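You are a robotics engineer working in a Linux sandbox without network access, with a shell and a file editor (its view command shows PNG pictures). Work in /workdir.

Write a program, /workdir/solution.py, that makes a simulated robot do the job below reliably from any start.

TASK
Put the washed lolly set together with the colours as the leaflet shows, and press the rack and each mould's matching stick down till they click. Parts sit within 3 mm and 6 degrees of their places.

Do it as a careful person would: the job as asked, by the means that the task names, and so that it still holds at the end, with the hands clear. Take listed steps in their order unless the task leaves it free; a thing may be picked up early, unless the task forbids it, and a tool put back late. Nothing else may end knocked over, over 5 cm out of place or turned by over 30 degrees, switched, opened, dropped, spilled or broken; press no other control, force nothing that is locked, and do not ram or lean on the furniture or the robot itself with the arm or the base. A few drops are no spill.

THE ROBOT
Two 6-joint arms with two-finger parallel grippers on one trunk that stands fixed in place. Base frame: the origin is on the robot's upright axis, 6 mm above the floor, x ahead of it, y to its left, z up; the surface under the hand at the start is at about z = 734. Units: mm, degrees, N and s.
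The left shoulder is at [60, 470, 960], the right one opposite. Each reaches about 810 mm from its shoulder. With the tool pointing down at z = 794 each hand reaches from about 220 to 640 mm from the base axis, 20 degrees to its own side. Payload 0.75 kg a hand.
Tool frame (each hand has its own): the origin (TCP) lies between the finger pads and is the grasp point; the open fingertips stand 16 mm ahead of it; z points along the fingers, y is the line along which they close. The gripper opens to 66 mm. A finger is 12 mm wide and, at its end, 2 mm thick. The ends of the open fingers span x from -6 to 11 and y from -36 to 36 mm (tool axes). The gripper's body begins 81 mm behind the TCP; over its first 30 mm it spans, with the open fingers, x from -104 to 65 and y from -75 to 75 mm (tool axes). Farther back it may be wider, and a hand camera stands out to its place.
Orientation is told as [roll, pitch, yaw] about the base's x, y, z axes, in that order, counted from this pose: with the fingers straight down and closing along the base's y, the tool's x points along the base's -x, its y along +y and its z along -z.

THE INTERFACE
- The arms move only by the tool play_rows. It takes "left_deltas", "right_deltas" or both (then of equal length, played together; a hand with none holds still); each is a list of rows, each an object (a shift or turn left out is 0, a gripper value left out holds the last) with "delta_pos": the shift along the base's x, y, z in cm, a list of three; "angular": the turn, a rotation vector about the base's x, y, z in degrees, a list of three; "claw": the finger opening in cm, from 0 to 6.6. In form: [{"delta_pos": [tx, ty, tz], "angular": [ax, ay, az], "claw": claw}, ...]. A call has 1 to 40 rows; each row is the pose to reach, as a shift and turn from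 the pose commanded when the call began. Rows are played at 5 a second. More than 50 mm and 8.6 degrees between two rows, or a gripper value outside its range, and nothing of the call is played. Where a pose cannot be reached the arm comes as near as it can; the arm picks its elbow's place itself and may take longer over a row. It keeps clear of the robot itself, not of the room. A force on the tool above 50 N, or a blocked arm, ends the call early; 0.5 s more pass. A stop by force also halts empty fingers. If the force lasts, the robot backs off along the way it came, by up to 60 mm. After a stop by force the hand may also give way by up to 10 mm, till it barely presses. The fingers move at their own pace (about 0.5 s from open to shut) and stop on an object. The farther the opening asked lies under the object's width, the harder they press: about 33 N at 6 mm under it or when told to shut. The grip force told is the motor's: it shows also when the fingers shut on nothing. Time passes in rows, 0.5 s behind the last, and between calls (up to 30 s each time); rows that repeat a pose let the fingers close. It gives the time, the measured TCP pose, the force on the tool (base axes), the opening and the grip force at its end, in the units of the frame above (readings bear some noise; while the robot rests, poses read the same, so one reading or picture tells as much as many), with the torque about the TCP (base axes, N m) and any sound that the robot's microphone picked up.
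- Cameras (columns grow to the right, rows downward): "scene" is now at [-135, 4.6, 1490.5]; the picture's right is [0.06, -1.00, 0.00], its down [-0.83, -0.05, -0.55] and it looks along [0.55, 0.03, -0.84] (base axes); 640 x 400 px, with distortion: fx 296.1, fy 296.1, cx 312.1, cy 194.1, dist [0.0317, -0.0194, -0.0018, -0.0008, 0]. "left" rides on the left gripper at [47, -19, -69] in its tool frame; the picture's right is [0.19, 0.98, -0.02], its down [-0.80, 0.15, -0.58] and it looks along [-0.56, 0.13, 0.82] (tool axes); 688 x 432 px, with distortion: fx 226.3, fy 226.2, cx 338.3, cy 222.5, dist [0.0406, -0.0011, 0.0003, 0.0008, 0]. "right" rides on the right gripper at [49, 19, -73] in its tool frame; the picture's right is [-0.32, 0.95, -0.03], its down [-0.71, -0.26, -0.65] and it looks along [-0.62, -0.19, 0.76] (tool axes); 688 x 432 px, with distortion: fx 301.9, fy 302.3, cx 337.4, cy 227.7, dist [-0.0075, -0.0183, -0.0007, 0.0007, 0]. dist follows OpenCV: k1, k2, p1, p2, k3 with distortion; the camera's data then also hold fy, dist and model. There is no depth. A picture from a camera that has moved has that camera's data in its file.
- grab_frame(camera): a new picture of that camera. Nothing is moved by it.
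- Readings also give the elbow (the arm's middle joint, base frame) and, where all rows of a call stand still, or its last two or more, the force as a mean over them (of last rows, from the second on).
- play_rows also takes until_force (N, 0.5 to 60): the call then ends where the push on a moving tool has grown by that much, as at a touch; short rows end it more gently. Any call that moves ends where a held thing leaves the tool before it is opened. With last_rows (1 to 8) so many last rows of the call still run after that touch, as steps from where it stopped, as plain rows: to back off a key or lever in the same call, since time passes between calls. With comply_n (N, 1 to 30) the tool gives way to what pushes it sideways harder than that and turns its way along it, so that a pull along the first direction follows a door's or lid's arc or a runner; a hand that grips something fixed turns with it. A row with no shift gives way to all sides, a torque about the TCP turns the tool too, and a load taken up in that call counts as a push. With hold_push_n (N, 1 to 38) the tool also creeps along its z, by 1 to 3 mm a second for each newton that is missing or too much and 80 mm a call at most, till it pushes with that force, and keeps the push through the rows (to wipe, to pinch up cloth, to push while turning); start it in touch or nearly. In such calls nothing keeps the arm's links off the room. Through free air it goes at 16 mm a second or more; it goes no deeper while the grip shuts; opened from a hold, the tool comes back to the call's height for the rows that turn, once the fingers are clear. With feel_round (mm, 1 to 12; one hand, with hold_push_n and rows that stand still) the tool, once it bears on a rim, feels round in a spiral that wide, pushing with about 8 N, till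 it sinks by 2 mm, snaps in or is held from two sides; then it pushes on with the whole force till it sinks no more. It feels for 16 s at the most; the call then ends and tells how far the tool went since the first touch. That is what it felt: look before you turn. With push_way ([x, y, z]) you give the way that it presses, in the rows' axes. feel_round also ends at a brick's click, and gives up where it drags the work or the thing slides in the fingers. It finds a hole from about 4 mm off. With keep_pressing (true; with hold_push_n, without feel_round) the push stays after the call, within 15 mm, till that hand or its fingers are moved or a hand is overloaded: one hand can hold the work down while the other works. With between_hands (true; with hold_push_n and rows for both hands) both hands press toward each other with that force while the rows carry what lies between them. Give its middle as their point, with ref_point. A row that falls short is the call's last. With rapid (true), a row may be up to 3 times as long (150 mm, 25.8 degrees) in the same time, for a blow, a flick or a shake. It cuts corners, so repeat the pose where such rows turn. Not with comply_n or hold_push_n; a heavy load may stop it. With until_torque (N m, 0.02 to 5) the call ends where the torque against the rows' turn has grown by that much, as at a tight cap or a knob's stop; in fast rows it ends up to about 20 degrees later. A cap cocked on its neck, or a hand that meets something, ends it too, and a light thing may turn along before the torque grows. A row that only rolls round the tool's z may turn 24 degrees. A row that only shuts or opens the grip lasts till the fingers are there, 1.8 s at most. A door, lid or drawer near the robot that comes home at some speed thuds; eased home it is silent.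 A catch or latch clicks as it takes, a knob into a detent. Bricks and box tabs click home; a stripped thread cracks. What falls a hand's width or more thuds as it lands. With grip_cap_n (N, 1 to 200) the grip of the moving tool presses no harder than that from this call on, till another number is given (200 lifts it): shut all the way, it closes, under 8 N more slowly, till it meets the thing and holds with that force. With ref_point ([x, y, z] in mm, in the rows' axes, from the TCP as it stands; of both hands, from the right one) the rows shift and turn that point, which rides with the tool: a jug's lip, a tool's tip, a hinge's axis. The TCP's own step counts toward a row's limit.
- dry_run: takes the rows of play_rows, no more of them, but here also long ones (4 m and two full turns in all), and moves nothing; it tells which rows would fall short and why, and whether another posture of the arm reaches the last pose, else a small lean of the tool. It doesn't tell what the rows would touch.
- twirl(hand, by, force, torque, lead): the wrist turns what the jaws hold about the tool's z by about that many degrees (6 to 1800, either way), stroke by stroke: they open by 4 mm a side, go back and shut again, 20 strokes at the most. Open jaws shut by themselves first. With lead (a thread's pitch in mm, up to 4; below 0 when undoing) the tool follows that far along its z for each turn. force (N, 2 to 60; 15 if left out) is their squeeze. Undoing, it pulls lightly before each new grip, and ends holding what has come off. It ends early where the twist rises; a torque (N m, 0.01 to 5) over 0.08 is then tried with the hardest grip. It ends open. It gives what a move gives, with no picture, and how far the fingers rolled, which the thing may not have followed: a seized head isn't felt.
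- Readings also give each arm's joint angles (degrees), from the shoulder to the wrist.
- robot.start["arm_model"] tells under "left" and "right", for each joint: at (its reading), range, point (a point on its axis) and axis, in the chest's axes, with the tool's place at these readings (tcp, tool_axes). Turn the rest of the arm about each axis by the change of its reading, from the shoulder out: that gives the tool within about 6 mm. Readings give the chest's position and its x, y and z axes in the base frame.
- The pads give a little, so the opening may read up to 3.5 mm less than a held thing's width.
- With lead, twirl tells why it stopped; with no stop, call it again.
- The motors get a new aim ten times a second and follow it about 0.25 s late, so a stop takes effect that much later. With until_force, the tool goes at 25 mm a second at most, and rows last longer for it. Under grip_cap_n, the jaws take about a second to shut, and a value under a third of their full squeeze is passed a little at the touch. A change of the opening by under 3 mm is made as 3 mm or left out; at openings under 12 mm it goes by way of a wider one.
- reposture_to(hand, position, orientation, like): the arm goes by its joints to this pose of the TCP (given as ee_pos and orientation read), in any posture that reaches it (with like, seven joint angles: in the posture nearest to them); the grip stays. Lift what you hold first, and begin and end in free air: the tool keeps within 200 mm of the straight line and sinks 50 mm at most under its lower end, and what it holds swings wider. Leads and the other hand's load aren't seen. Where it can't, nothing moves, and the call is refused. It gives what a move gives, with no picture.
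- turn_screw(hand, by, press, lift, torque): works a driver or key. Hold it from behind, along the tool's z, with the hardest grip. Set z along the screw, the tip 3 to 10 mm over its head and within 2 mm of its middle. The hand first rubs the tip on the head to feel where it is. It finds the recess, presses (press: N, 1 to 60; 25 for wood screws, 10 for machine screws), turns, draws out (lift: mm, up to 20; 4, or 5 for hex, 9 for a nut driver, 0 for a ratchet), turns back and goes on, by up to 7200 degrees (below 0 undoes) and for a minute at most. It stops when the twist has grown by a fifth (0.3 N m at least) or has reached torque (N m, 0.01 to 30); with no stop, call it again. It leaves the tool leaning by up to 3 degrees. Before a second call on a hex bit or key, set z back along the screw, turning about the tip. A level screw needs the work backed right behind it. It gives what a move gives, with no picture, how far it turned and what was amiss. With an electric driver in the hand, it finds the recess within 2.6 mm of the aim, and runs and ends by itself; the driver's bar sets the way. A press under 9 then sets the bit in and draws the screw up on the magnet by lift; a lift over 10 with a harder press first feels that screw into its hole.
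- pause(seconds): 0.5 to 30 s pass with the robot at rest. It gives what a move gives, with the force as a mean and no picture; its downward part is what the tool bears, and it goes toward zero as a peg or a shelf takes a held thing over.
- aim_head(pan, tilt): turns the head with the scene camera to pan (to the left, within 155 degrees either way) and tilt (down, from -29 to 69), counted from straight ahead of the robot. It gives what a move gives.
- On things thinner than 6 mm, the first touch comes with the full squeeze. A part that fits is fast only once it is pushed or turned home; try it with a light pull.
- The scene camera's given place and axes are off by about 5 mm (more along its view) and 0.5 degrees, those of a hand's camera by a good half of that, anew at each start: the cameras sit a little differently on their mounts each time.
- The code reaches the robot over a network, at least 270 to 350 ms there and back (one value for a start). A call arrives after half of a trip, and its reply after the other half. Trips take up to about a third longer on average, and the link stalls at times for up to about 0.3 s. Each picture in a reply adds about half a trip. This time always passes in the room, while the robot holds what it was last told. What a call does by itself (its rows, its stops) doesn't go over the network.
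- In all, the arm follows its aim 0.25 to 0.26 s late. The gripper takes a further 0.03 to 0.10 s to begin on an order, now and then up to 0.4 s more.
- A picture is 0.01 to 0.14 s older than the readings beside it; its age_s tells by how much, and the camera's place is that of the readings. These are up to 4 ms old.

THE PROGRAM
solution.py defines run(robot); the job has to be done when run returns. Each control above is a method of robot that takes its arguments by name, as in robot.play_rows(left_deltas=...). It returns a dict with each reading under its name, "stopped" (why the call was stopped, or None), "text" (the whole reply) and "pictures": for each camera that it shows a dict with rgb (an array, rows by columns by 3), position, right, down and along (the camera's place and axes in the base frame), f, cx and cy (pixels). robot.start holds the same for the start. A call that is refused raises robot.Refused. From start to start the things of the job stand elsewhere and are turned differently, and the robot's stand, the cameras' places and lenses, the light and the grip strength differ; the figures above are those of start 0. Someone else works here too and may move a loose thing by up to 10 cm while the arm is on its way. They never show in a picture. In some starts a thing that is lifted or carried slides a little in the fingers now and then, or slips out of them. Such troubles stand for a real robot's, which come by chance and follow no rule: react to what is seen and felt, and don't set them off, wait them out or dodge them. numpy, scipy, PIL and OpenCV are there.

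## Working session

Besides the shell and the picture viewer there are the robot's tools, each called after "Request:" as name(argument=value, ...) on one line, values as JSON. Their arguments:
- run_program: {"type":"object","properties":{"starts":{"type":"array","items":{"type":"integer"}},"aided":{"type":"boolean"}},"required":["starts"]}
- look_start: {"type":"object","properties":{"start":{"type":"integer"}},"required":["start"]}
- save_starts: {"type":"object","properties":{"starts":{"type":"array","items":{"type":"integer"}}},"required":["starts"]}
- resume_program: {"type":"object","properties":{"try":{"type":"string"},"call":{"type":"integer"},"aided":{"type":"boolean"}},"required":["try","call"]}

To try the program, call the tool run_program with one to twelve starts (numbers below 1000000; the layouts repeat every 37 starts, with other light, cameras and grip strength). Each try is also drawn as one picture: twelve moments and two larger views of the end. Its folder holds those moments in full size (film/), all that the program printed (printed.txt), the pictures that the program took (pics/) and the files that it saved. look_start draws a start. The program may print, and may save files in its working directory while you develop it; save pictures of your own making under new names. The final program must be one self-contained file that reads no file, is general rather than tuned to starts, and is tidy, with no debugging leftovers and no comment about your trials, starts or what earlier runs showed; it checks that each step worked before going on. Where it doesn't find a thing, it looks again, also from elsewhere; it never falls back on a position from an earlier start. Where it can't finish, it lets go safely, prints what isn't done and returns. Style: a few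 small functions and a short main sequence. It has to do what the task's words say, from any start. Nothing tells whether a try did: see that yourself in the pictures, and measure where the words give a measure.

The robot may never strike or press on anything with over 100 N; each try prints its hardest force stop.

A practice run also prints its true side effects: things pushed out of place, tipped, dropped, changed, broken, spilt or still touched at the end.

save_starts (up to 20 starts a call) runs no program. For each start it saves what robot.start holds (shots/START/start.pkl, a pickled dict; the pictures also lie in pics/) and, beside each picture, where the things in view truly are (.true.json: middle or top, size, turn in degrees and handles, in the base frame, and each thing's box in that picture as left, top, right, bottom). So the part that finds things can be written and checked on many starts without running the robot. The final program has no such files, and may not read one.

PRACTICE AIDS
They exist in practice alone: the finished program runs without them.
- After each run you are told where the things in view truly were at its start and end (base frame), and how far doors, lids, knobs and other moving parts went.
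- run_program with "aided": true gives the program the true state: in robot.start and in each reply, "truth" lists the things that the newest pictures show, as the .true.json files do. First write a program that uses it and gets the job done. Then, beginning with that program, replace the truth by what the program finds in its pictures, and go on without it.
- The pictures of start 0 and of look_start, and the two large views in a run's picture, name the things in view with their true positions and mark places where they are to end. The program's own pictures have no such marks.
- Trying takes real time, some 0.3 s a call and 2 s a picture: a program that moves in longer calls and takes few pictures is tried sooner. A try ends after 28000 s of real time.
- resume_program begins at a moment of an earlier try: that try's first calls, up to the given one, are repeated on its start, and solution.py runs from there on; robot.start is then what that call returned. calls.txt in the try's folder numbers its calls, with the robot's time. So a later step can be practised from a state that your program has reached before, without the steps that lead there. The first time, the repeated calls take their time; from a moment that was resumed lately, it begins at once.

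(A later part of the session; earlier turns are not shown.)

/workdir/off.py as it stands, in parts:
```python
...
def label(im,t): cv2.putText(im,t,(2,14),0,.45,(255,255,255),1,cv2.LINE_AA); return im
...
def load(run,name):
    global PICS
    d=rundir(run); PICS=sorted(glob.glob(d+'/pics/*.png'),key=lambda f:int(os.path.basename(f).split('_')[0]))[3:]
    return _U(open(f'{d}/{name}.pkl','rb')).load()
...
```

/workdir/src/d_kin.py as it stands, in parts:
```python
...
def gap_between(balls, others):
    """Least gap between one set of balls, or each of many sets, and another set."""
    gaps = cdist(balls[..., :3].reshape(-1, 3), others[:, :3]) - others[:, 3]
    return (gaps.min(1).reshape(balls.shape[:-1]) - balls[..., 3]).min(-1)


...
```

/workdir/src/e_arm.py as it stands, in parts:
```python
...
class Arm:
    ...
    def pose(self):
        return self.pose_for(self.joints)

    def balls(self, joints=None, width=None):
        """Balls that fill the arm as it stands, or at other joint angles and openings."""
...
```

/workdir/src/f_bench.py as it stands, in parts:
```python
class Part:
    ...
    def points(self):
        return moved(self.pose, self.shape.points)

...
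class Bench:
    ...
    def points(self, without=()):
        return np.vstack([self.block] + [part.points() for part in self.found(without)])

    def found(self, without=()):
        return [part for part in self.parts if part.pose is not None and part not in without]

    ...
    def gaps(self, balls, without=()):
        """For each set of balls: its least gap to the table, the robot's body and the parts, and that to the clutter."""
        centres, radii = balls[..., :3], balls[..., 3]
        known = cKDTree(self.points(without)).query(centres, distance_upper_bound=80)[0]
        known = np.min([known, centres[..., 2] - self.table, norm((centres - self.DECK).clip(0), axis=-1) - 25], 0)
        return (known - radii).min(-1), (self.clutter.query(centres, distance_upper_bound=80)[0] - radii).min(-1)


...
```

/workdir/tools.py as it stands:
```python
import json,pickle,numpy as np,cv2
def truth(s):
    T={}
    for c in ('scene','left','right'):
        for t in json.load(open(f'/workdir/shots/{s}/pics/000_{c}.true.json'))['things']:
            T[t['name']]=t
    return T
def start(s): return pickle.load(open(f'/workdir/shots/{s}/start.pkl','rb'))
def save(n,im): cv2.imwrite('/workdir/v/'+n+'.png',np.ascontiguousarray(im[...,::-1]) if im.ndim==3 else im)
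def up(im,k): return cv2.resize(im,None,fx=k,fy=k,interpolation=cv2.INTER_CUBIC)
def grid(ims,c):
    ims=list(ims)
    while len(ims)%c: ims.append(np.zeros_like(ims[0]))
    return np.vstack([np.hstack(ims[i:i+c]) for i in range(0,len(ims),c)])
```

View /workdir/v/a.png

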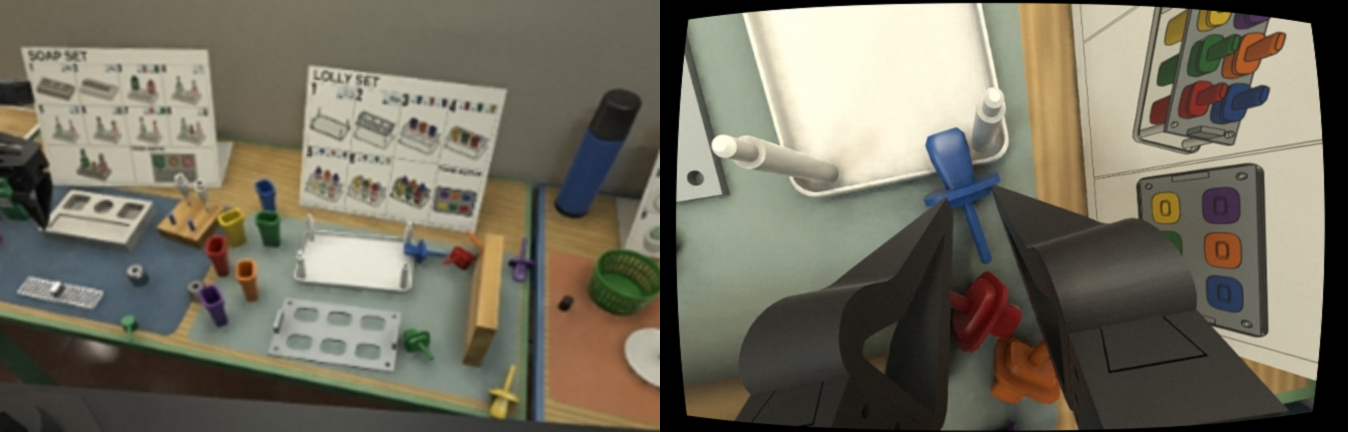

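```bash
cd /workdir && cat > mp.py <<'E'
# python mp.py run name [run name..] : map of the bench from above
from off import *
def chart(b,k=1.):
    im=np.full((int(650*k),int(1100*k),3),40,'u1'); to=lambda p:np.int32(np.c_[550-p[:,1],830-p[:,0]]*k)
    c=b.clutter.data; c=c[np.argsort(c[:,2])]; col=cv2.applyColorMap(np.uint8((c[:,2:]-b.table).clip(0,255)),cv2.COLORMAP_JET)[:,0,::-1]
    for p,q in zip(to(c),col): cv2.circle(im,tuple(p),2,tuple(map(int,q)),-1)
    for p in to(b.block): cv2.circle(im,tuple(p),0,(160,120,60))
    for part in b.found():
        q=(220,220,220) if not part.colour else tuple(int(x) for x in cv2.cvtColor(np.float32([[[part.colour[0]%360,.6,255]]]),cv2.COLOR_HSV2RGB)[0,0])
        for p in to(part.points()): cv2.circle(im,tuple(p),0,q)
    for a in b.arms:
        B=a.balls()
        for p,r in zip(to(B),B[:,3]): cv2.circle(im,tuple(p),int(r*k),(120,120,120),1)
    return im
if __name__=='__main__':
    A=sys.argv[1:]; ims=[label(chart(load(r,n)['bench'],.6),r+' '+n) for r,n in zip(A[::2],A[1::2])]; save('a',grid(ims,2))
E
python mp.py 024_13 at82 024_13 mis480; python - <<'E'
from off import *
for n in('mis456','mis480','mis520','mis531'):
    b=load('024_13',n)['bench']
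    for a in b.arms: print(n,a.name,a.load and a.load.name,a.pose[:3,3],a.joints,np.round(b.gaps(a.balls()[None],[a.load]),1).ravel(),round(gap_between(a.balls(),a.other.balls())))
E
```

```text
mis456 left None [ 308.68  468.04 1056.05] [  0.31 -21.21 112.33   0.56  87.51   6.18] [110.6   inf] 539
mis456 right None [ 564.39 -245.81  859.33] [  35.56   51.86   52.24  -33.82   83.91 -142.85] [68.2 39.1] 539
mis480 left purple stick [389.76  66.13 919.9 ] [ 50.62  36.2   63.07   0.42  79.8  -35.45] [67.7  inf] 48
mis480 right None [415.56 -79.25 962.88] [ 33.31  21.28  93.58  56.76  51.59 -80.22] [102.  inf] 48
mis520 left None [ 309.17  468.81 1055.73] [ -0.09 -21.27 112.44   0.84  87.22   6.06] [110.6   inf] 267
mis520 right green stick [314.97  16.09 919.77] [ 61.73  45.44  46.16   1.58  89.48 -28.29] [74.6  inf] 267
mis531 left None [ 308.47  468.91 1055.43] [ -0.13 -21.33 112.55   0.85  87.28   6.03] [110.6   inf] 272
mis531 right green stick [322.95  11.87 919.92] [ 61.52  43.47  49.72  -0.42  86.06 -25.45] [68.3  inf] 272
```

View /workdir/v/a.png

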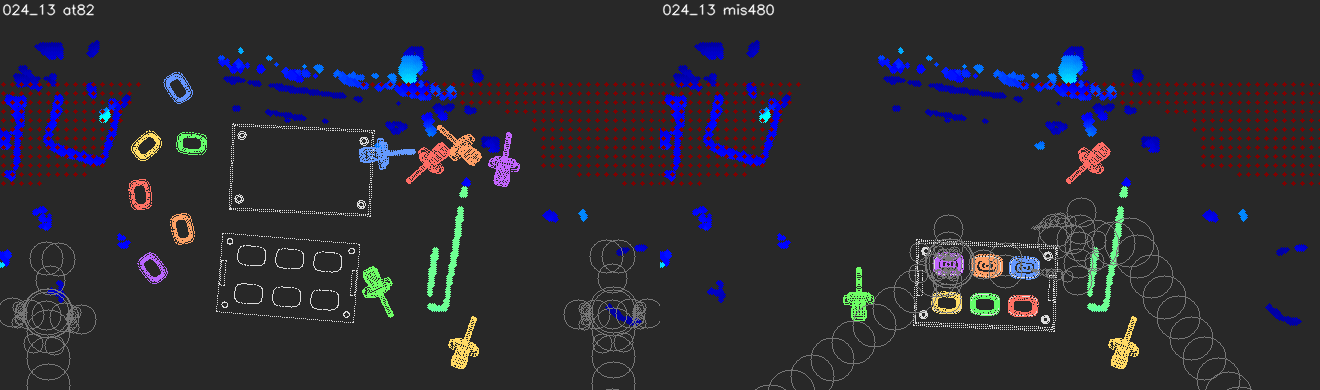

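```bash
cd /workdir && wc -l src/*.py dev.py && cat src/a_geometry.py src/b_shapes.py src/c_vision.py; free -m
```

```text
   78 src/a_geometry.py
  111 src/b_shapes.py
  340 src/c_vision.py
   87 src/d_kin.py
  172 src/e_arm.py
  217 src/f_bench.py
  156 src/g_find.py
  235 src/h_grasp.py
  225 src/i_build.py
   73 src/z_main.py
   57 dev.py
 1751 total
"""Puts the lolly set together: rack onto the stand, moulds into the rack, sticks into the moulds."""
import copy
import itertools
from collections import Counter

import cv2
import numpy as np
from numpy.linalg import inv, norm
from scipy import ndimage
from scipy.optimize import least_squares, linear_sum_assignment
from scipy.spatial import ConvexHull, cKDTree
from scipy.spatial.distance import cdist
from scipy.spatial.transform import Rotation

# ---------------------------------------------------------------- geometry (mm and degrees)

X, Y, Z = np.eye(3)


def unit(v):
    return v / (norm(v, axis=-1, keepdims=True) + 1e-12)


def shift(x=0, y=0, z=0):
    pose = np.eye(4)
    pose[:3, 3] = x, y, z
    return pose


def turn(axis, angle):
    return twist(np.multiply.outer(angle, np.r_[0, 0, 0, axis]))


def twist(step):
    """Pose for a shift and a rotation vector, or a stack of poses for many."""
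    step = np.asarray(step, float)
    poses = np.tile(np.eye(4), (step.size // 6, 1, 1))
    poses[:, :3, :3] = Rotation.from_rotvec(step.reshape(-1, 6)[:, 3:], degrees=True).as_matrix()
    poses[:, :3, 3] = step.reshape(-1, 6)[:, :3]
    return poses.reshape(step.shape[:-1] + (4, 4))


def untwist(pose):
    return np.r_[pose[:3, 3], Rotation.from_matrix(pose[:3, :3]).as_rotvec(degrees=True)]


def apart(a, b):
    """Distance and angle between two poses."""
    step = untwist(inv(a) @ b)
    return norm(step[:3]), norm(step[3:])


def frame(origin, z_axis, x_hint):
    z_axis = unit(np.asarray(z_axis, float))
    y_axis = unit(np.cross(z_axis, x_hint))
    pose = shift(*origin)
    pose[:3, :3] = np.c_[np.cross(y_axis, z_axis), y_axis, z_axis]
    return pose


def moved(pose, points):
    """The points carried by a pose, or by each of a stack of poses."""
    origin = pose[:3, 3] if pose.ndim == 2 else pose[..., None, :3, 3]
    return points @ np.swapaxes(pose[..., :3, :3], -1, -2) + origin


def combined(*stacks):
    """All products of one pose from each stack."""
    poses = np.eye(4)[None]
    for stack in stacks:
        poses = (poses[:, None] @ np.reshape(stack, (1, -1, 4, 4))).reshape(-1, 4, 4)
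    return poses


def lattice(*axes):
    return np.stack(np.meshgrid(*axes, indexing="ij"), -1)


# ---------------------------------------------------------------- shapes of the parts


class Loft:
    """Solid or cavity through rings (z, half length, half width); power 2 is round, SQUARE has corners."""

    SQUARE = 60

    def __init__(self, rings, power=2, at=(0, 0), hollow=False):
        self.rings, self.power, self.at, self.hollow = np.array(rings, float), power, np.array(at, float), hollow

    def scaled(self, scale):
        return Loft(self.rings * scale, self.power, self.at * scale, self.hollow)

    def edges(self):
        """For each edge: its two ends and the normals of the two faces that meet there."""
        if self.power == self.SQUARE:
            outline = np.array([[1., 1], [-1, 1], [-1, -1], [1, -1]])
        else:
            angles = np.linspace(0, 2 * np.pi, 32 if self.rings[:, 1].max() > 8 else 16, endpoint=False)
            outline = np.c_[np.cos(angles), np.sin(angles)]
            outline /= norm(outline, self.power, axis=1, keepdims=True)
        start = np.array([np.c_[outline * (a, b) + self.at, np.full(len(outline), z)] for z, a, b in self.rings])
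        end = np.roll(start, -1, 1)
        sides = unit(np.cross(end[1:] - start[:-1], start[1:] - end[:-1])) * (-1 if self.hollow else 1)
        top = np.zeros_like(start[:1]) + Z
        faces = np.concatenate([-top, sides, top])
        around = np.stack([start, end, faces[:-1], faces[1:]], 2)
        along = np.stack([start[:-1], start[1:], sides, np.roll(sides, 1, 1)], 2)
        return np.concatenate([around, along]).reshape(-1, 4, 3)

    def holds(self, points, margin):
        z, a, b = self.rings.T
        x, y = np.abs(points[:, :2] - self.at).T
        inside = (points[:, 2] > z[0] - margin) & (points[:, 2] < z[-1] + margin)
        inside &= (x < a.max() + margin) & (y < b.max() + margin)
        height = points[inside, 2]
        x, y = x[inside] / (np.interp(height, z, a) + margin), y[inside] / (np.interp(height, z, b) + margin)
        inside[inside] = x ** self.power + y ** self.power < 1
        return inside


class Shape:
    """Lofts joined into one body, with points along its edges."""

    def __init__(self, lofts, scale=1.0, seen_above=-np.inf):
        self.lofts = [loft.scaled(scale) for loft in lofts]
        edges = np.concatenate([loft.edges() for loft in self.lofts])
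        counts = np.ceil(norm(edges[:, 1] - edges[:, 0], axis=1) / 3.1 / scale).astype(int)
        share = np.concatenate([(np.arange(n) + .5) / n for n in counts])[:, None]
        start, end, self.left_normals, self.right_normals = np.repeat(edges, counts, 0).transpose(1, 0, 2)
        self.points, self.tangents = start + share * (end - start), unit(end - start)
        self.wanted = self.points[:, 2] > seen_above * scale
        self.sharp = (self.left_normals * self.right_normals).sum(1) < .4
        self.outlines = {}
        outward = unit(self.left_normals + self.right_normals)
        spread = np.unique(np.round(self.points / 8), axis=0, return_index=True)[1]
        self.core, halo = (self.points - 1.5 * outward)[spread], (self.points + 6 * outward)[spread]
        self.halo = halo[~np.any([loft.holds(halo, 3) for loft in self.lofts], 0)]
        self.middle = self.points.mean(0)

    def holds(self, points, margin=0.0):
        inside = np.zeros(len(points), bool)
        for loft in self.lofts:
            if loft.hollow:
                inside[inside] = ~loft.holds(points[inside], -margin)
            else:
                inside |= loft.holds(points, margin)
        return inside

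    def hides(self, points, eye, margin=-.3, steps=np.arange(2, 140, 2)):
        """Which of the points have the body between them and the eye."""
        probes = (points[:, None] + unit(eye - points)[:, None] * steps[:, None]).reshape(-1, 3)
        hit = ((probes > self.points.min(0) - margin) & (probes < self.points.max(0) + margin)).all(1)
        hit[hit] = self.holds(probes[hit], margin)
        return hit.reshape(len(points), len(steps)).any(1)

    def outline(self, eye):
        """Edge points seen from the eye, their tangents, outward normals, and which border on the background."""
        key = tuple(np.round(unit(eye) * 40)) + (round(np.log(norm(eye)) * 10),)
        if key not in self.outlines:
            sight = unit(eye - self.points)
            left, right = (self.left_normals * sight).sum(1) > 0, (self.right_normals * sight).sum(1) > 0
            seen = np.flatnonzero(self.wanted & ((left ^ right) | (left & right & self.sharp)))
            seen = seen[~self.hides(self.points[seen], eye)]
            outward = unit(np.cross(self.tangents[seen], sight[seen]))
            outward *= np.sign((outward * (self.left_normals + self.right_normals)[seen]).sum(1))[:, None]
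            backed = self.hides(self.points[seen] + 1.2 * outward, eye, 0, np.arange(-80, 80, 2))
            self.outlines[key] = self.points[seen], self.tangents[seen], outward, (left ^ right)[seen] & ~backed
        return self.outlines[key]


CORNERS = list(itertools.product((-1, 1), (-1, 1)))
PEGS = [(96 * x, 50 * y) for x, y in CORNERS]
HOLES = [(x, y) for y in (30, -30) for x in (-60, 0, 60)]
RACK = ([Loft([(0, 108, 62), (5, 108, 62)], Loft.SQUARE)]
        + [Loft([(0, 21.7, 15.3), (5, 21.7, 15.3)], 3.66, at, hollow=True) for at in HOLES]
        + [Loft([(0, 4.4, 4.4), (5, 4.4, 4.4)], 2, at, hollow=True) for at in PEGS]
        + [Loft([(5, 3.5, 19.5), (26, 3.5, 19.5)], Loft.SQUARE, (x, 0)) for x in (-103, 103)])
STAND = ([Loft([(0, 111, 67.4), (14.4, 111, 67.4)], Loft.SQUARE),
          Loft([(5.3, 108.3, 64.7), (14.4, 108.3, 64.7)], Loft.SQUARE, hollow=True)]
         + [Loft([(5.3, 6.5, 6.5), (61.2, 6.5, 6.5)], 2, at) for at in PEGS]
         + [Loft([(61.2, 3.8, 3.8), (70.7, 3.8, 3.8)], 2, at) for at in PEGS])
BLOCK = [Loft([(z, 100, 57.5) for z in range(-25, 5, 6)] + [(5 + d / 1e3, 100 - d, 57.5 - d) for d in range(0, 57, 5)],
              Loft.SQUARE)]
MOULD = [Loft([(0, 17.2, 11.3), (56.7, 20.9, 14.1)], 3.7), Loft([(56.7, 23.4, 17), (69.7, 23.4, 17)], 3.7),
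         Loft([(3, 15.3, 9.4), (69.7, 19.4, 13)], 3.7, hollow=True)]
STICK = [Loft([(-51.7, 2.9, 2.9), (-50.2, 3.9, 3.9), (-6.8, 3.9, 3.9)]),
         Loft([(-6.8, 16.4, 10.4), (-3.8, 18.3, 11.9), (0, 18.3, 11.9)], 3.6),
         Loft([(0, 23.8, 17.5), (4, 23.8, 17.5)], 3.6),
         Loft([(4, 9, 5.9), (22, 11.7, 5.9), (30, 11.9, 6), (35.8, 9, 4.5)], 3.7)]
# ---------------------------------------------------------------- pictures and fitting shapes to them

# hue, its spread, and the saturations at which a pixel begins to count and counts fully
COLOURS = {"red": (1, 14, .3, .6), "orange": (23, 11, .4, .7), "yellow": (46, 13, .35, .65),
           "green": (120, 24, .25, .45), "blue": (220, 16, .3, .55), "purple": (272, 26, .2, .4)}


def hue_gap(hue, colour):
    """Difference from a colour's hue, in its spreads."""
    return ((hue - colour[0] + 180) % 360 - 180) / colour[1]


def sample(image, pixels):
    count = pixels[..., 0].size
    rows = np.zeros((count // 500 + 1, 500, 2), np.float32)
    rows.reshape(-1, 2)[:count] = np.clip(pixels, -99, 9999).reshape(-1, 2)
    values = cv2.remap(image, rows, None, cv2.INTER_LINEAR).reshape((-1,) + image.shape[2:])
    return values[:count].reshape(pixels.shape[:-1] + image.shape[2:])


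def blur(image, sigma):
    return cv2.GaussianBlur(image, (0, 0), sigma)


class View:
    """An undistorted picture with its camera's pose; `free` tells for each pixel how deep the sight is open."""

    def __init__(self, picture, balance=1):
        self.lens = np.array([[picture["f"], 0, picture["cx"] - .5], [0, picture["fy"], picture["cy"] - .5], [0, 0, 1]])
        size = picture["rgb"].shape[1::-1]
        maps = cv2.initUndistortRectifyMap(self.lens, np.array(picture["dist"]), None, self.lens, size, cv2.CV_32FC1)
        self.image = blur(cv2.remap(picture["rgb"], *maps, cv2.INTER_CUBIC).astype(np.float32), .6)
        inside = np.pad(np.full(np.subtract(size[::-1], 6), 3000, np.uint16), 3)
        self.free = np.minimum(inside, cv2.remap(inside, *maps, cv2.INTER_NEAREST))
        self.pose = frame(picture["position"], picture["along"], picture["right"])
        self.balance, self.tints = balance, {}

    def depths(self, points):
        return (points - self.pose[:3, 3]) @ self.pose[:3, 2]

    def pixels(self, points):
        seen = moved(inv(self.pose), points) @ self.lens.T
        return np.where(seen[..., 2:] > 1, seen[..., :2] / np.maximum(seen[..., 2:], 1), -99)

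    def shows(self, points):
        return sample(self.free, self.pixels(points)) > np.abs(self.depths(points))

    def behind(self, bodies):
        """The same view with the sight barred by these convex bodies, each given by points."""
        view = copy.copy(self)
        view.free = self.free.copy()
        bodies = [body[self.depths(body) > 8] for body in bodies]
        for body in sorted(filter(len, bodies), key=lambda body: -self.depths(body).min()):
            hull, depth = cv2.convexHull(np.int32(self.pixels(body).round())), int(self.depths(body).min())
            cv2.polylines(cv2.fillConvexPoly(view.free, hull, depth), [hull], True, depth, 5)
        view.free = np.minimum(view.free, self.free)
        return view

    def tint(self, colour):
        """Saturation of each pixel, in percent, as far as it has this colour's hue."""
        if colour not in self.tints:
            h, s, v = cv2.split(cv2.cvtColor(self.image * self.balance, cv2.COLOR_RGB2HSV))
            off = np.square(hue_gap(h, colour))
            self.tints[colour] = np.uint8(100 * s * np.exp(-off * off) * np.clip((s * v - 4) / 8, 0, 1))
        return self.tints[colour]

    def likeness(self, colour, pixels):
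        """How much these pixels look like a part of this colour, from 0 to 1."""
        pale, vivid = colour[2:]
        return np.clip((sample(self.tint(colour), pixels) / np.float32(100) - pale) / (vivid - pale), 0, 1)


def find_edges(view, shape, pose, reach, colour=None):
    """Matches the shape's edges with the picture's; gives points, pixels, normals and weights (0: not found)."""
    points, tangents, outward, free = shape.outline(moved(inv(pose), view.pose[:3, 3]))
    at, shown = view.pixels(moved(pose, points)), view.shows(moved(pose, points))
    if shown.sum() < 5:
        return points[:0], at[:0], at[:0], np.zeros(0), np.zeros(0)
    points, at, free = points[shown], at[shown], free[shown]
    along = unit(view.pixels(moved(pose, points + .1 * tangents[shown])) - at)
    across = along[:, ::-1] * (1, -1)
    across *= np.sign((across * (view.pixels(moved(pose, points + .1 * outward[shown])) - at)).sum(1))[:, None]
    steps = np.arange(-round(5 * reach) - 3, round(5 * reach) + 4) / 2
    lines = at[:, None] + across[:, None] * steps[:, None]
    profile = sum(sample(view.image, lines + side * along[:, None]) for side in (-1, 0, 1)) / 3
    slope = norm(np.gradient(profile, .5, axis=1), axis=2)
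    peak = np.pad((slope[:, 1:-1] >= slope[:, 2:]) & (slope[:, 1:-1] > slope[:, :-2]), ((0, 0), (1, 1)))
    merit = peak * slope ** 2 / (slope ** 2 + 60)
    if colour:
        inner, outer = (sample(view.tint(colour), lines + side * across[:, None]) / 100 for side in (-1.5, 1.5))
        merit = merit * (np.maximum(inner, outer * ~free[:, None]) > .7 * colour[2])
        merit *= np.where(free[:, None], np.clip(5 * (inner - outer), .3 * (reach < 2), 1), .5 if reach < 2 else .3)
    rows, best = np.arange(len(at)), (merit * np.exp(-(steps / reach) ** 2 / 2)).argmax(1).clip(1, len(steps) - 2)
    before, here, after = (slope[rows, best + k] for k in (-1, 0, 1))
    offset = steps[best] + np.clip((before - after) / np.minimum(before - 2 * here + after, -1e-3), -1, 1) / 4
    return points, at + across * offset[:, None], across, merit[rows, best], np.where(free | (not colour), 1, .3)


def misfit(view, pose, edges):
    points, found, across = edges[:3]
    return ((view.pixels(moved(pose, points)) - found) * across).sum(1)


# how far a fit may shift and turn a pose along and about its axes
FREE = np.array([12., 12, 12, 12, 12, 12])
FLAT = np.array([12, 12, 1e-3, 1e-3, 1e-3, 12])
NUDGES = np.vstack([np.zeros(6), np.eye(6) / 100])


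def fit(views, shape, pose, colour=None, reaches=(5, 3, 2, 1.4, 1, 1), freedom=FREE, axes=None):
    """Draws the pose onto the pictures' edges; also gives the share of the visible edges that then match."""
    axes = pose @ shift(*shape.middle) if axes is None else axes
    offset, change = inv(axes) @ pose, np.zeros(6)
    for reach in reaches:
        matches = [(view, find_edges(view, shape, pose, reach, colour)) for view in views]
        weight, due = np.hstack([[[], []]] + [edges[3:] for _, edges in matches])
        if weight.sum() < 10:
            return pose, 0.0
        errors = np.array([np.concatenate([misfit(view, nudged, edges) for view, edges in matches])
                           for nudged in axes @ twist(change + NUDGES) @ offset])
        slopes, step, stiffness = (errors[1:] - errors[0]) * 100, np.zeros(6), np.diag((3 * reach / freedom) ** 2)
        for _ in range(5):
            left = errors[0] + step @ slopes
            pull = slopes * weight / (1 + (left / (.5 * reach)) ** 2)
            step = -np.linalg.solve(pull @ slopes.T + stiffness, pull @ errors[0] + stiffness @ change)
        change += step
        pose = axes @ twist(change) @ offset
    return pose, np.average((np.abs(left) < 1.2 * reach) & (weight > .12), weights=due)


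def refit(views, shape, pose, colour, freedom=FREE, fine=1.5):
    """The best of several fits from about this pose, since a single one can catch on the wrong edge of a rim."""
    def fit_from(start, *reaches):
        return fit(views, shape, start, colour, (*reaches, 1.9, 1.9, fine, fine), freedom, axes)

    axes = shift(*moved(pose, shape.middle))
    best = best_match([fit_from(pose, 8, 5, 4, 3), fit_from(pose)])
    if .2 < best[1] < .8:
        best = best_match([best] + [fit_from(shift(3 * x, 3 * y) @ best[0], 1.9) for x, y in CORNERS])
    return best


def best_match(fits):
    return max(fits, key=lambda found: found[1])


def best_views(views, points, count, colour=None):
    """The views that show most of these points, and of the colour at them, from nearest and from different sides."""
    rays, chosen = np.array([view.pose[:3, 3] for view in views]) - points.mean(0), []
    worth = np.array([view.shows(points).mean() ** 2 for view in views]) / norm(rays, axis=1) ** 1.5
    if colour:
        worth *= [np.mean(view.likeness(colour, view.pixels(points)) > .1) for view in views]
    while len(chosen) < count and worth.max() > 0:
        best = worth.argmax()
        chosen.append(views[best])
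        worth *= 1 - .8 * np.exp(-(norm(unit(rays) - unit(rays[best]), axis=1) / .4) ** 2)
        worth[best] = 0
    return chosen


def colour_volume(views, colour, cells):
    """For each cell of space: how well the views that show it, the near ones above all, agree on this colour."""
    total, weights, count = np.zeros((3,) + cells.shape[:-1], np.float32)
    for view in views:
        pixels, rays = view.pixels(cells), cells - view.pose[:3, 3]
        shown = sample(view.free, pixels) > np.abs(rays @ view.pose[:3, 2])
        weight = shown / (np.einsum("...i,...i", rays, rays) / 200 ** 2 + .5)
        total += weight * np.log(view.likeness(colour, pixels) + .08)
        weights += weight
        count += shown
    return np.exp(total / (weights + 1e-9)) * (count >= min(2, len(views)))


def peaks(values, spacing, count):
    """Indexes of the highest local maxima."""
    where = np.argwhere((values == ndimage.maximum_filter(values, spacing)) & (values > 0))
    return [tuple(index) for index in where[np.argsort(-values[tuple(where.T)])[:count]]]


def attitudes():
    """Turns spread over all the ways that a part with a half-turn symmetry can lie."""
    return np.array([turn(Z, heading) @ turn(X, tilt) @ turn(Z, roll)
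                     for tilt in np.linspace(0, 180, 14)
                     for heading in np.linspace(0, 360, max(1, round(26 * np.sin(np.radians(tilt)))), endpoint=False)
                     for roll in np.arange(0, 180, 30)])


ATTITUDES = attitudes()


def pose_guesses(views, shape, colour, centre, count, cell=3.0, half=30):
    """Poses near the centre that fill the shape with its colour and leave the space around it free."""
    axis = np.arange(-half, half + 1)
    volume = colour_volume(views, colour, centre + cell * lattice(axis, axis, axis))
    volume = np.uint8(200 * ndimage.gaussian_filter(volume, .7)).ravel()
    strides = len(axis) ** np.array([2, 1, 0])
    shifts = lattice(*[np.arange(-6, 7, 2)] * 3).reshape(-1, 3)
    shifts = shifts[norm(shifts, axis=1) < 6.5]

    def filling(points):
        cells = np.rint((points - shape.middle) @ ATTITUDES[:, :3, :3].transpose(0, 2, 1) / cell).astype(int) @ strides
        return np.array([volume[cells + start].mean(1) for start in (shifts + half) @ strides])

    score = filling(shape.core) - .7 * filling(shape.halo)
    guesses = []
    for i in np.argsort(-score.max(0)):
        pose = shift(*centre + cell * shifts[score[:, i].argmax()]) @ ATTITUDES[i] @ shift(*-shape.middle)
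        if all(pose[:3, 2] @ other[:3, 2] < .9 or abs(pose[:3, 0] @ other[:3, 0]) < .7 for other in guesses):
            guesses.append(pose)
            yield pose
        if len(guesses) == count:
            return


NEARBY = lattice(*[np.arange(-16, 17, 8)] * 3).reshape(-1, 3)


def find_near(views, shape, colour, centre, likely):
    """Pose and match of a coloured part that lies in any way about this place; the likely poses are tried first."""
    best = shift(*centre), 0.0
    for guess in itertools.chain(likely, pose_guesses(views, shape, colour, centre, 7)):
        best = best_match([best, fit(views, shape, guess, colour, (5, 4, 3, 2, 1.4, 1))])
        if best[1] > .75:
            break
    rolls = [0, 90] if .3 < best[1] < .75 else [0]
    return best_match(refit(views, shape, start, colour, fine=1) for start in best[0] @ turn(Z, rolls))


def hue_at(views, points, colour):
    """The usual hue at these points, among the pixels that are roughly of this colour."""
    seen = [sample(view.image, view.pixels(points))[view.shows(points)] * view.balance for view in views]
    h, s, _ = cv2.cvtColor(np.concatenate(seen)[None], cv2.COLOR_RGB2HSV)[0].T
    gaps = hue_gap(h, colour)
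    return colour[0] + colour[1] * float(np.median(np.r_[0, gaps[(np.abs(gaps) < 2.5) & (s > colour[2])]]))


def white_balance(views, points):
    """Gains of red, green and blue that make these points grey."""
    grey = np.median(np.concatenate([sample(view.image, view.pixels(points))[view.shows(points)] for view in views]), 0)
    return grey.mean() / grey


def colour_spots(views, colour, low, high, count, cell=6.0):
    """Places in a box where something of this colour and of about a part's size lies."""
    cells = lattice(*[np.arange(a, b, cell) for a, b in zip(low, high)])
    volume = ndimage.gaussian_filter(colour_volume(views, colour, cells) - .08, 11 / cell, mode="constant")
    blobs = volume - ndimage.gaussian_filter(volume, (27 / cell, 27 / cell, 0)).clip(0)
    return [cells[index] for index in peaks(blobs - .03, 7, count)]


# the stretch of the table that is mapped: its corner, the size of a cell, and the number of cells along x and y
MAP_CORNER, MAP_CELL, MAP_SIZE = (180, -600), 3, (216, 400)


def from_above(view, image, level):
    """What an image of this view shows on the level plane at this height."""
    to = inv(view.pose)
    warp = view.lens @ np.c_[to[:3, :2] * MAP_CELL, moved(to, np.r_[MAP_CORNER, level])]
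    return cv2.warpPerspective(image, warp, MAP_SIZE, flags=cv2.INTER_LINEAR | cv2.WARP_INVERSE_MAP)


def open_sight(view):
    return np.float32(cv2.erode(view.free, np.ones((11, 11))) > 2000)


def flat_guesses(views, shape, level, count):
    """Upright poses at which the shape's low edges run along edges of the pictures."""
    field = 0
    for view in views:
        dy, dx = np.gradient(blur(from_above(view, np.log(view.image + 12), level + 6), .7), axis=(0, 1))
        grain = ((dx + 1j * dy) ** 2).sum(2)
        field = field + grain / (np.abs(grain) + .002) * from_above(view, open_sight(view), level + 6)
    field = np.fft.fft2(ndimage.gaussian_filter(field, 1))
    low = shape.wanted & shape.sharp & (shape.points[:, 2] < 17) & (np.abs(shape.tangents[:, 2]) < .1)
    turns, scores = turn(Z, np.arange(0, 180, 3)), []
    for pose in turns:
        stamp = np.zeros_like(field)
        columns, rows, _ = np.rint(moved(pose, shape.points[low]) / MAP_CELL).astype(int).T
        np.add.at(stamp, (rows, columns), -(moved(pose, shape.tangents[low]) @ (1, 1j, 0)) ** 2)
        scores.append(np.fft.ifft2(field * np.fft.fft2(stamp).conj()).real)
    best = np.argmax(scores, 0)
    return [shift(*MAP_CORNER, level) @ shift(MAP_CELL * column, MAP_CELL * row) @ turns[best[row, column]]
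            for row, column in peaks(np.max(scores, 0), 11, count)]


def find_flat(views, shape, level, freedom=FLAT):
    """Pose and match of a large part where it lies flat at this height."""
    return best_match(fit(best_views(views, moved(guess, shape.core), 6), shape, guess, freedom=freedom)
                      for guess in flat_guesses(views, shape, level, 5))


def texture(view):
    """Features of each pixel that change little with the camera and its exposure, weighted by the sight's steepness."""
    r, g, b = cv2.split(np.log(view.image + 12))
    image = np.dstack([(r + g + b) / 5, (r - b) * .7, (g - (r + b) / 2) * .8])
    edge = np.sqrt(sum((slope ** 2).sum(2) for slope in np.gradient(blur(image, .8), axis=(0, 1))))
    edge /= blur(edge, 3) + .006
    band = blur(image, 1.3) - blur(image, 3)
    band /= np.sqrt(blur((band ** 2).sum(2), 3) + .012 ** 2)[..., None]
    features = band[..., 0], band[..., 1] - .6 * band[..., 2], 1.5 * (blur(edge, .8) - blur(edge, 3)), 1 + 0 * edge
    rows, columns = np.indices(edge.shape)
    rays = unit(np.dstack([columns, rows, 1 + 0 * rows]) @ inv(view.lens).T) @ view.pose[:3, :3].T
    return np.dstack(features) * np.float32(open_sight(view) * rays[..., 2] ** 2)[..., None]


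def agreement_at(views, textures, level):
    """For each cell of a level plane: how alike it looks in the views, and in how many it is seen."""
    total, squares = np.zeros((2,) + MAP_SIZE[::-1] + (4,), np.float32)
    for view, features in zip(views, textures):
        if view.pose[2, 3] > level + 25:
            seen = from_above(view, features, level)
            total += seen
            cv2.accumulateSquare(seen, squares)
    pairs = total ** 2 - squares
    return pairs @ np.float32([1, 1, 1, 0]) / (pairs[..., 3] + 6), total[..., 3].copy()


def relief(views, table):
    """Points in space on whose look the views agree: the edges and marks of all that stands on the table."""
    textures, levels = [texture(view) for view in views], np.arange(table - 9, table + 250, MAP_CELL)
    agreement, count = np.stack([agreement_at(views, textures, level) for level in levels], 1)
    agreement = ndimage.gaussian_filter(agreement, (.6, 1.2, 1.2))
    best = (agreement == ndimage.maximum_filter(agreement, (7, 1, 1))) & (agreement > .22)
    best &= agreement > .75 * ndimage.maximum_filter(agreement, (15, 5, 5))
    points = np.argwhere(best)[:, ::-1] * MAP_CELL + np.r_[MAP_CORNER, levels[0]]
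    return points[unrivalled(views, points, agreement[best] * np.sqrt(count[best]))]


def unrivalled(views, points, strength):
    """Which points are seen often, and mostly with no far stronger one on the same line of sight."""
    beaten, seen = np.zeros((2, len(points)))
    for view in views:
        shown, strongest = view.shows(points), np.zeros(view.free.shape, np.float32)
        columns, rows = view.pixels(points[shown]).round().astype(int).T
        np.maximum.at(strongest, (rows, columns), strength[shown])
        beaten[shown] += strength[shown] < .7 * cv2.dilate(strongest, np.ones((5, 5)))[rows, columns]
        seen += shown
    return (beaten < .4 * seen) & (seen >= 4)


               total        used        free      shared  buff/cache   available
Mem:            3983         346        3304          13         559        3637
Swap:              0           0           0
```

```bash
cd /workdir && cat src/d_kin.py src/e_arm.py
```

```text
# ---------------------------------------------------------------- arm kinematics

UPPER_ARM, FOREARM, HAND_LENGTH = (59.55, 0, 300), 300, 199.8
JOINT_LOW = np.array([-60, -70, 22, -165, 12, -170])
JOINT_HIGH = np.array([100, 68.5, 150, 165, 121, 170])


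def shoulder(side):
    """Side is 1 for the left arm and -1 for the right one."""
    return np.array([60., 470 * side, 960])


def links(side, joints):
    """Poses of the elbow, the wrist and the tool for one set of joint angles or a stack of them."""
    q = np.moveaxis(np.asarray(joints, float), -1, 0)
    elbow = shift(*shoulder(side)) @ turn(Z, -side * q[0]) @ turn(Y, q[1]) @ shift(*UPPER_ARM) @ turn(Y, q[2])
    wrist = elbow @ shift(z=FOREARM) @ turn(Z, -side * q[3]) @ turn(Y, q[4])
    return elbow, wrist, wrist @ turn(Z, -side * q[5]) @ shift(z=HAND_LENGTH)


def tool_pose(side, joints):
    return links(side, joints)[2]


def joint_angles(side, pose):
    """Joint angles for one tool pose or a stack of them; NaN where the arm is too short."""
    wrist = pose[..., :3, 3] - HAND_LENGTH * pose[..., :3, 2] - shoulder(side)
    upper, span, crook = norm(UPPER_ARM), norm(wrist, axis=-1), np.arctan2(UPPER_ARM[0], UPPER_ARM[2])
    x, y, z = np.moveaxis(wrist, -1, 0)
    at_shoulder = np.arccos(np.clip((upper ** 2 + span ** 2 - FOREARM ** 2) / (2 * upper * span), -1, 1))
    at_elbow = np.arccos(np.clip((upper ** 2 + FOREARM ** 2 - span ** 2) / (2 * upper * FOREARM), -1, 1))
    pan, lift, bend = np.degrees([np.arctan2(y, x), np.arctan2(np.hypot(x, y), z) - at_shoulder - crook,
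                                  np.pi - at_elbow + crook])
    rest = np.swapaxes(turn(Z, pan) @ turn(Y, lift + bend), -1, -2) @ pose
    roll, nod, spin = np.degrees([np.arctan2(rest[..., 1, 2], rest[..., 0, 2]), np.arccos(rest[..., 2, 2].clip(-1, 1)),
                                  np.arctan2(rest[..., 2, 1], -rest[..., 2, 0])])
    joints = np.stack([-side * pan, lift, bend, -side * roll, nod, -side * spin], -1)
    return np.where((span < upper + FOREARM)[..., None], joints, np.nan)


def leeway(joints):
    """How many degrees the joints keep from their limits; negative where the pose is out of reach."""
    return np.nan_to_num(np.minimum(joints - JOINT_LOW, JOINT_HIGH - joints).min(-1), nan=-99)


PAD, FINGERTIP = 3, 16  # x of the pads' middle and z of their ends, in the tool's frame
# cuts across a finger: z, x from, x to, and its inner and outer side counted from the pad
FINGER = np.array([(16, -2, 8, 0, 2.5), (-22, -9.5, 16, 2, 17), (-42, -14, 24, 3, 21), (-52, -17, 31, 3, 25),
                   (-68, -16, 20, 3, 27)])
# balls (x, y, z, radius) that fill the hand behind its fingers
PALM = np.array([(4, y, -88, 25) for y in (-58, -29, 0, 29, 58)] + [(52, y, -83, 18) for y in (-18, 18)]
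                + [(-92, y, -116, 29) for y in (-10, 10)]
                + [(-55, 0, -120, 26), (0, 0, -125, 42), (0, 0, -165, 38), (0, 0, -200, 42)], float)
BALL = unit(lattice(*[(-1, -.3, .3, 1)] * 3).reshape(-1, 3))


def finger_bodies(width):
    """Corners of the convex pieces of both fingers at this opening."""
    return np.array([[(x, side * (width / 2 + y), cut[0]) for cut in cuts for x in cut[1:3] for y in cut[3:]]
                     for cuts in zip(FINGER, FINGER[1:]) for side in (-1, 1)])


def hand_balls(width):
    """Balls that fill the whole hand at this opening, or at each of many."""
    balls = []
    for z in (14.5, 10, 4, -3, -12, -23, -37, -52):
        x0, x1, inner, outer = (np.interp(-z, -FINGER[:, 0], column) for column in FINGER.T[1:])
        radius = (outer - inner) / 2
        balls += [(x, inner + radius, z, radius) for x in np.linspace(x0 + radius, x1 - radius, 3 if z > 0 else 2)]
    finger = balls + np.multiply.outer(width, [(0, .5, 0, 0)])
    return np.concatenate([finger, finger * (1, -1, 1, 1), PALM + 0 * finger[..., :1, :]], -2)


def moved_balls(pose, balls):
    centres = moved(pose, balls[..., :3])
    return np.concatenate([centres, balls[..., 3:] + 0 * centres[..., :1]], -1)


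def gap_between(balls, others):
    """Least gap between one set of balls, or each of many sets, and another set."""
    gaps = cdist(balls[..., :3].reshape(-1, 3), others[:, :3]) - others[:, 3]
    return (gaps.min(1).reshape(balls.shape[:-1]) - balls[..., 3]).min(-1)


# ---------------------------------------------------------------- moving an arm


class Mishap(Exception):
    """A step did not work out."""


def eased(rows):
    return (1 - np.cos(np.arange(1, rows + 1) / rows * np.pi)) / 2


def between(start, end, shares):
    """Poses at these shares of the straight way from one pose to another."""
    return start @ twist(np.outer(shares, untwist(inv(start) @ end)))


class Arm:
    """One arm. Its readings are off by constant errors, and its joints trail their aim by the friction's play."""

    STIFFNESS = np.array([2500, 4800, 4200, 1000, 1500, 500])  # N mm for a degree of each joint

    def __init__(self, robot, name):
        self.robot, self.name, self.side = robot, name, 1 if name == "left" else -1
        self.errors = np.zeros((3, 6))  # of the joints, of the camera's mount, of the arm's foot
        self.other = self.load = self.hold = self.grasp = None  # hold is the pose of the load in the tool's frame
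        self.clicks, self.balance = 0, 1
        self.note(robot.start)
        self.mount = inv(self.read) @ View(robot.start["pictures"][name]).pose
        self.sight = frame(self.mount[:3, 3], (12, 0, FINGERTIP) - self.mount[:3, 3], X)  # past the open fingers
        self.rest = frame((310, 470 * self.side, 1060), -Z, -X)
        self.claw = 66
        self.restart()

    def restart(self):
        """Takes up the aim of an arm that stands where it was stopped; the hand hangs a little under that aim."""
        self.aim = shift(z=10) @ self.read @ twist((0, 0, 0, 1.1 * self.side, -.5, 0))
        self.trail, self.falling = np.nan_to_num(self.joints - joint_angles(self.side, self.aim)), np.zeros(6, bool)

    def note(self, reply):
        self.read = shift(*reply[self.name + "_ee_pos"])
        self.read[:3, :3] = Rotation.from_euler("xyz", reply[self.name + "_orientation"], True).as_matrix() * (-1, 1, -1)
        self.width, self.force = reply[self.name + "_gripper_width"], np.array(reply[self.name + "_contact_force"])
        self.joints = joint_angles(self.side, self.read)
        self.clicks += "snap" in reply.get("text", "")
        if self.load:
            self.load.pose = self.pose @ self.hold

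    def foot(self):
        return shift(*shoulder(self.side)) @ twist(self.errors[2]) @ shift(*-shoulder(self.side))

    def joints_for(self, pose):
        return joint_angles(self.side, inv(self.foot()) @ pose) - self.errors[0]

    def pose_for(self, joints):
        return self.foot() @ tool_pose(self.side, joints + self.errors[0])

    def eye_for(self, joints):
        return self.pose_for(joints) @ self.mount @ twist(self.errors[1])

    @property
    def pose(self):
        return self.pose_for(self.joints)

    def balls(self, joints=None, width=None):
        """Balls that fill the arm as it stands, or at other joint angles and openings."""
        joints = self.joints if joints is None else joints
        elbow, _, tool = (self.foot() @ link for link in links(self.side, joints + self.errors[0]))
        forearm = moved_balls(elbow, np.array([(0, 0, z, 38.) for z in range(0, FOREARM, 45)]))
        upper_arm = forearm[..., :1, :] + np.c_[.2:1:.2] * (np.r_[shoulder(self.side), 55] - forearm[..., :1, :])
        hand = moved_balls(tool, hand_balls(max(self.width, self.claw) if width is None else width))
        return np.concatenate([hand, forearm, upper_arm], -2)

    def bodies(self):
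        return [ball[:3] + ball[3] * BALL for ball in self.balls()]

    def look(self):
        return self.aligned(self.picture())

    def picture(self):
        view = View(self.robot.grab_frame(camera=self.name)["pictures"][self.name])
        view.joints, view.width = joint_angles(self.side, view.pose @ inv(self.mount)), self.width
        return view.behind(self.other.bodies())

    def aligned(self, view):
        """A picture of this hand with the camera's true pose and the fingers masked."""
        view.pose, view.balance = self.eye_for(view.joints), self.balance
        return view.behind(moved(self.pose_for(view.joints), finger_bodies(view.width)))

    def play(self, aims):
        """Commands these poses, with more between them where a row would be too long."""
        counts = [int(np.divide(apart(*pair), (46, 8)).max()) + 1 for pair in zip([self.aim, *aims], aims)]
        aims = np.concatenate([between(start, end, np.arange(1, count + 1) / count)
                               for start, end, count in zip([self.aim, *aims], aims, counts)])
        for part in np.array_split(aims, (len(aims) + 39) // 40):
            rows = [{"delta_pos": list((aim - self.aim)[:3, 3] / 10), "angular": list(untwist(aim @ inv(self.aim))[3:]),
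                     "claw": min(self.claw, 66) / 10} for aim in part]
            reply = self.robot.play_rows(**{self.name + "_deltas": rows})
            self.note(reply)
            self.aim = part[-1]
            if reply["stopped"] or "out of reach" in reply["text"]:
                self.restart()
                raise Mishap(f"the {self.name} arm stopped: {reply['stopped'] or 'out of reach'}")
            if self.load and self.width < 2.5:
                raise Mishap(f"the {self.load.name} has slipped out")

    def slack(self, joints):
        """How far each joint's aim has to turn back before the joint follows."""
        reach = norm((links(self.side, joints)[1][:3, 3] - shoulder(self.side))[:2])
        return np.array([.22, .0046 * reach, .85, .2, .4, .15])

    def follow(self, path, touching=False):
        """Moves through these joint angles, aiming beyond them by what each joint trails."""
        if np.isnan(path).any():
            raise Mishap(f"the {self.name} arm is too short")
        aims, last = [], self.joints
        for joints in path:
            going = np.abs(joints - last) > .03
            self.falling, last = np.where(going, joints < last, self.falling), np.where(going, joints, last)
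            aims.append(joints - self.trail - self.falling * self.slack(joints))
        self.play(tool_pose(self.side, aims + aims[-1:]))
        if not touching:
            self.trail += self.joints - path[-1]

    def swing(self, route, pace=1.0, touching=False):
        """Moves along a route of joint angles at a steady pace of the tool."""
        poses = tool_pose(self.side, route)
        rows = np.cumsum([0] + [np.divide(apart(*pair), (26, 4.6)).max() + 1e-3 for pair in zip(poses, poses[1:])])
        steps = rows[-1] * eased(int(rows[-1] / pace) + 2)
        self.follow(np.array([np.interp(steps, rows, angles) for angles in route.T]).T, touching)

    def slide(self, goal, pace=12, touching=False):
        """Moves the tool straight to a pose, by about `pace` mm a row."""
        rows = int(np.multiply(apart(self.pose, goal), (1, 4)).max() / pace) + 1
        self.follow(self.joints_for(between(self.pose, goal, eased(rows))), touching)

    def settle(self, goal, within, point=np.eye(4)):
        """Nudges the joints until a point that rides with the tool is at its goal; shuns turning stiff joints back."""
        def error(joints):
            pose = self.pose_for(joints) @ point
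            return np.r_[(pose - goal)[:3, 3], untwist(pose @ inv(goal))[3:]] / within

        trail = self.trail.copy()
        for _ in range(8):
            joints, miss = self.joints, error(self.joints)
            if apart(self.pose_for(joints + self.trail - trail), self.pose)[0] > 14:
                self.trail = trail
                raise Mishap(f"something is in the {self.name} hand's way")
            if norm(miss) < 1:
                return
            slopes = np.array([error(joints + nudge) - miss for nudge in NUDGES[1:]]) * 100
            cost = np.full(6, .5)
            for _ in range(3):
                step = -np.linalg.solve(slopes @ slopes.T + np.diag(cost), slopes @ miss)
                cost[((step < 0) != self.falling) & (np.abs(step) < .2 * self.slack(joints))] = 1e4
            self.follow([joints + .85 * step])

    def press(self, forces):
        """Presses straight down, harder and harder until a click, and eases off; tells whether it clicked."""
        start, clicks = self.aim, self.clicks
        lever = (tool_pose(self.side, self.joints + NUDGES[1:]) - self.read)[:, 2, 3] / np.radians(.01)
        for force in forces:
            self.play([tool_pose(self.side, joint_angles(self.side, start) - lever * force / self.STIFFNESS)] * 2)
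            if self.clicks > clicks:
                break
        self.play([start])
        return self.clicks > clicks

    def grip(self, claw):
        self.claw = claw
        self.play([self.aim] * 2)


# ---------------------------------------------------------------- what stands on the table, and ways around it
```

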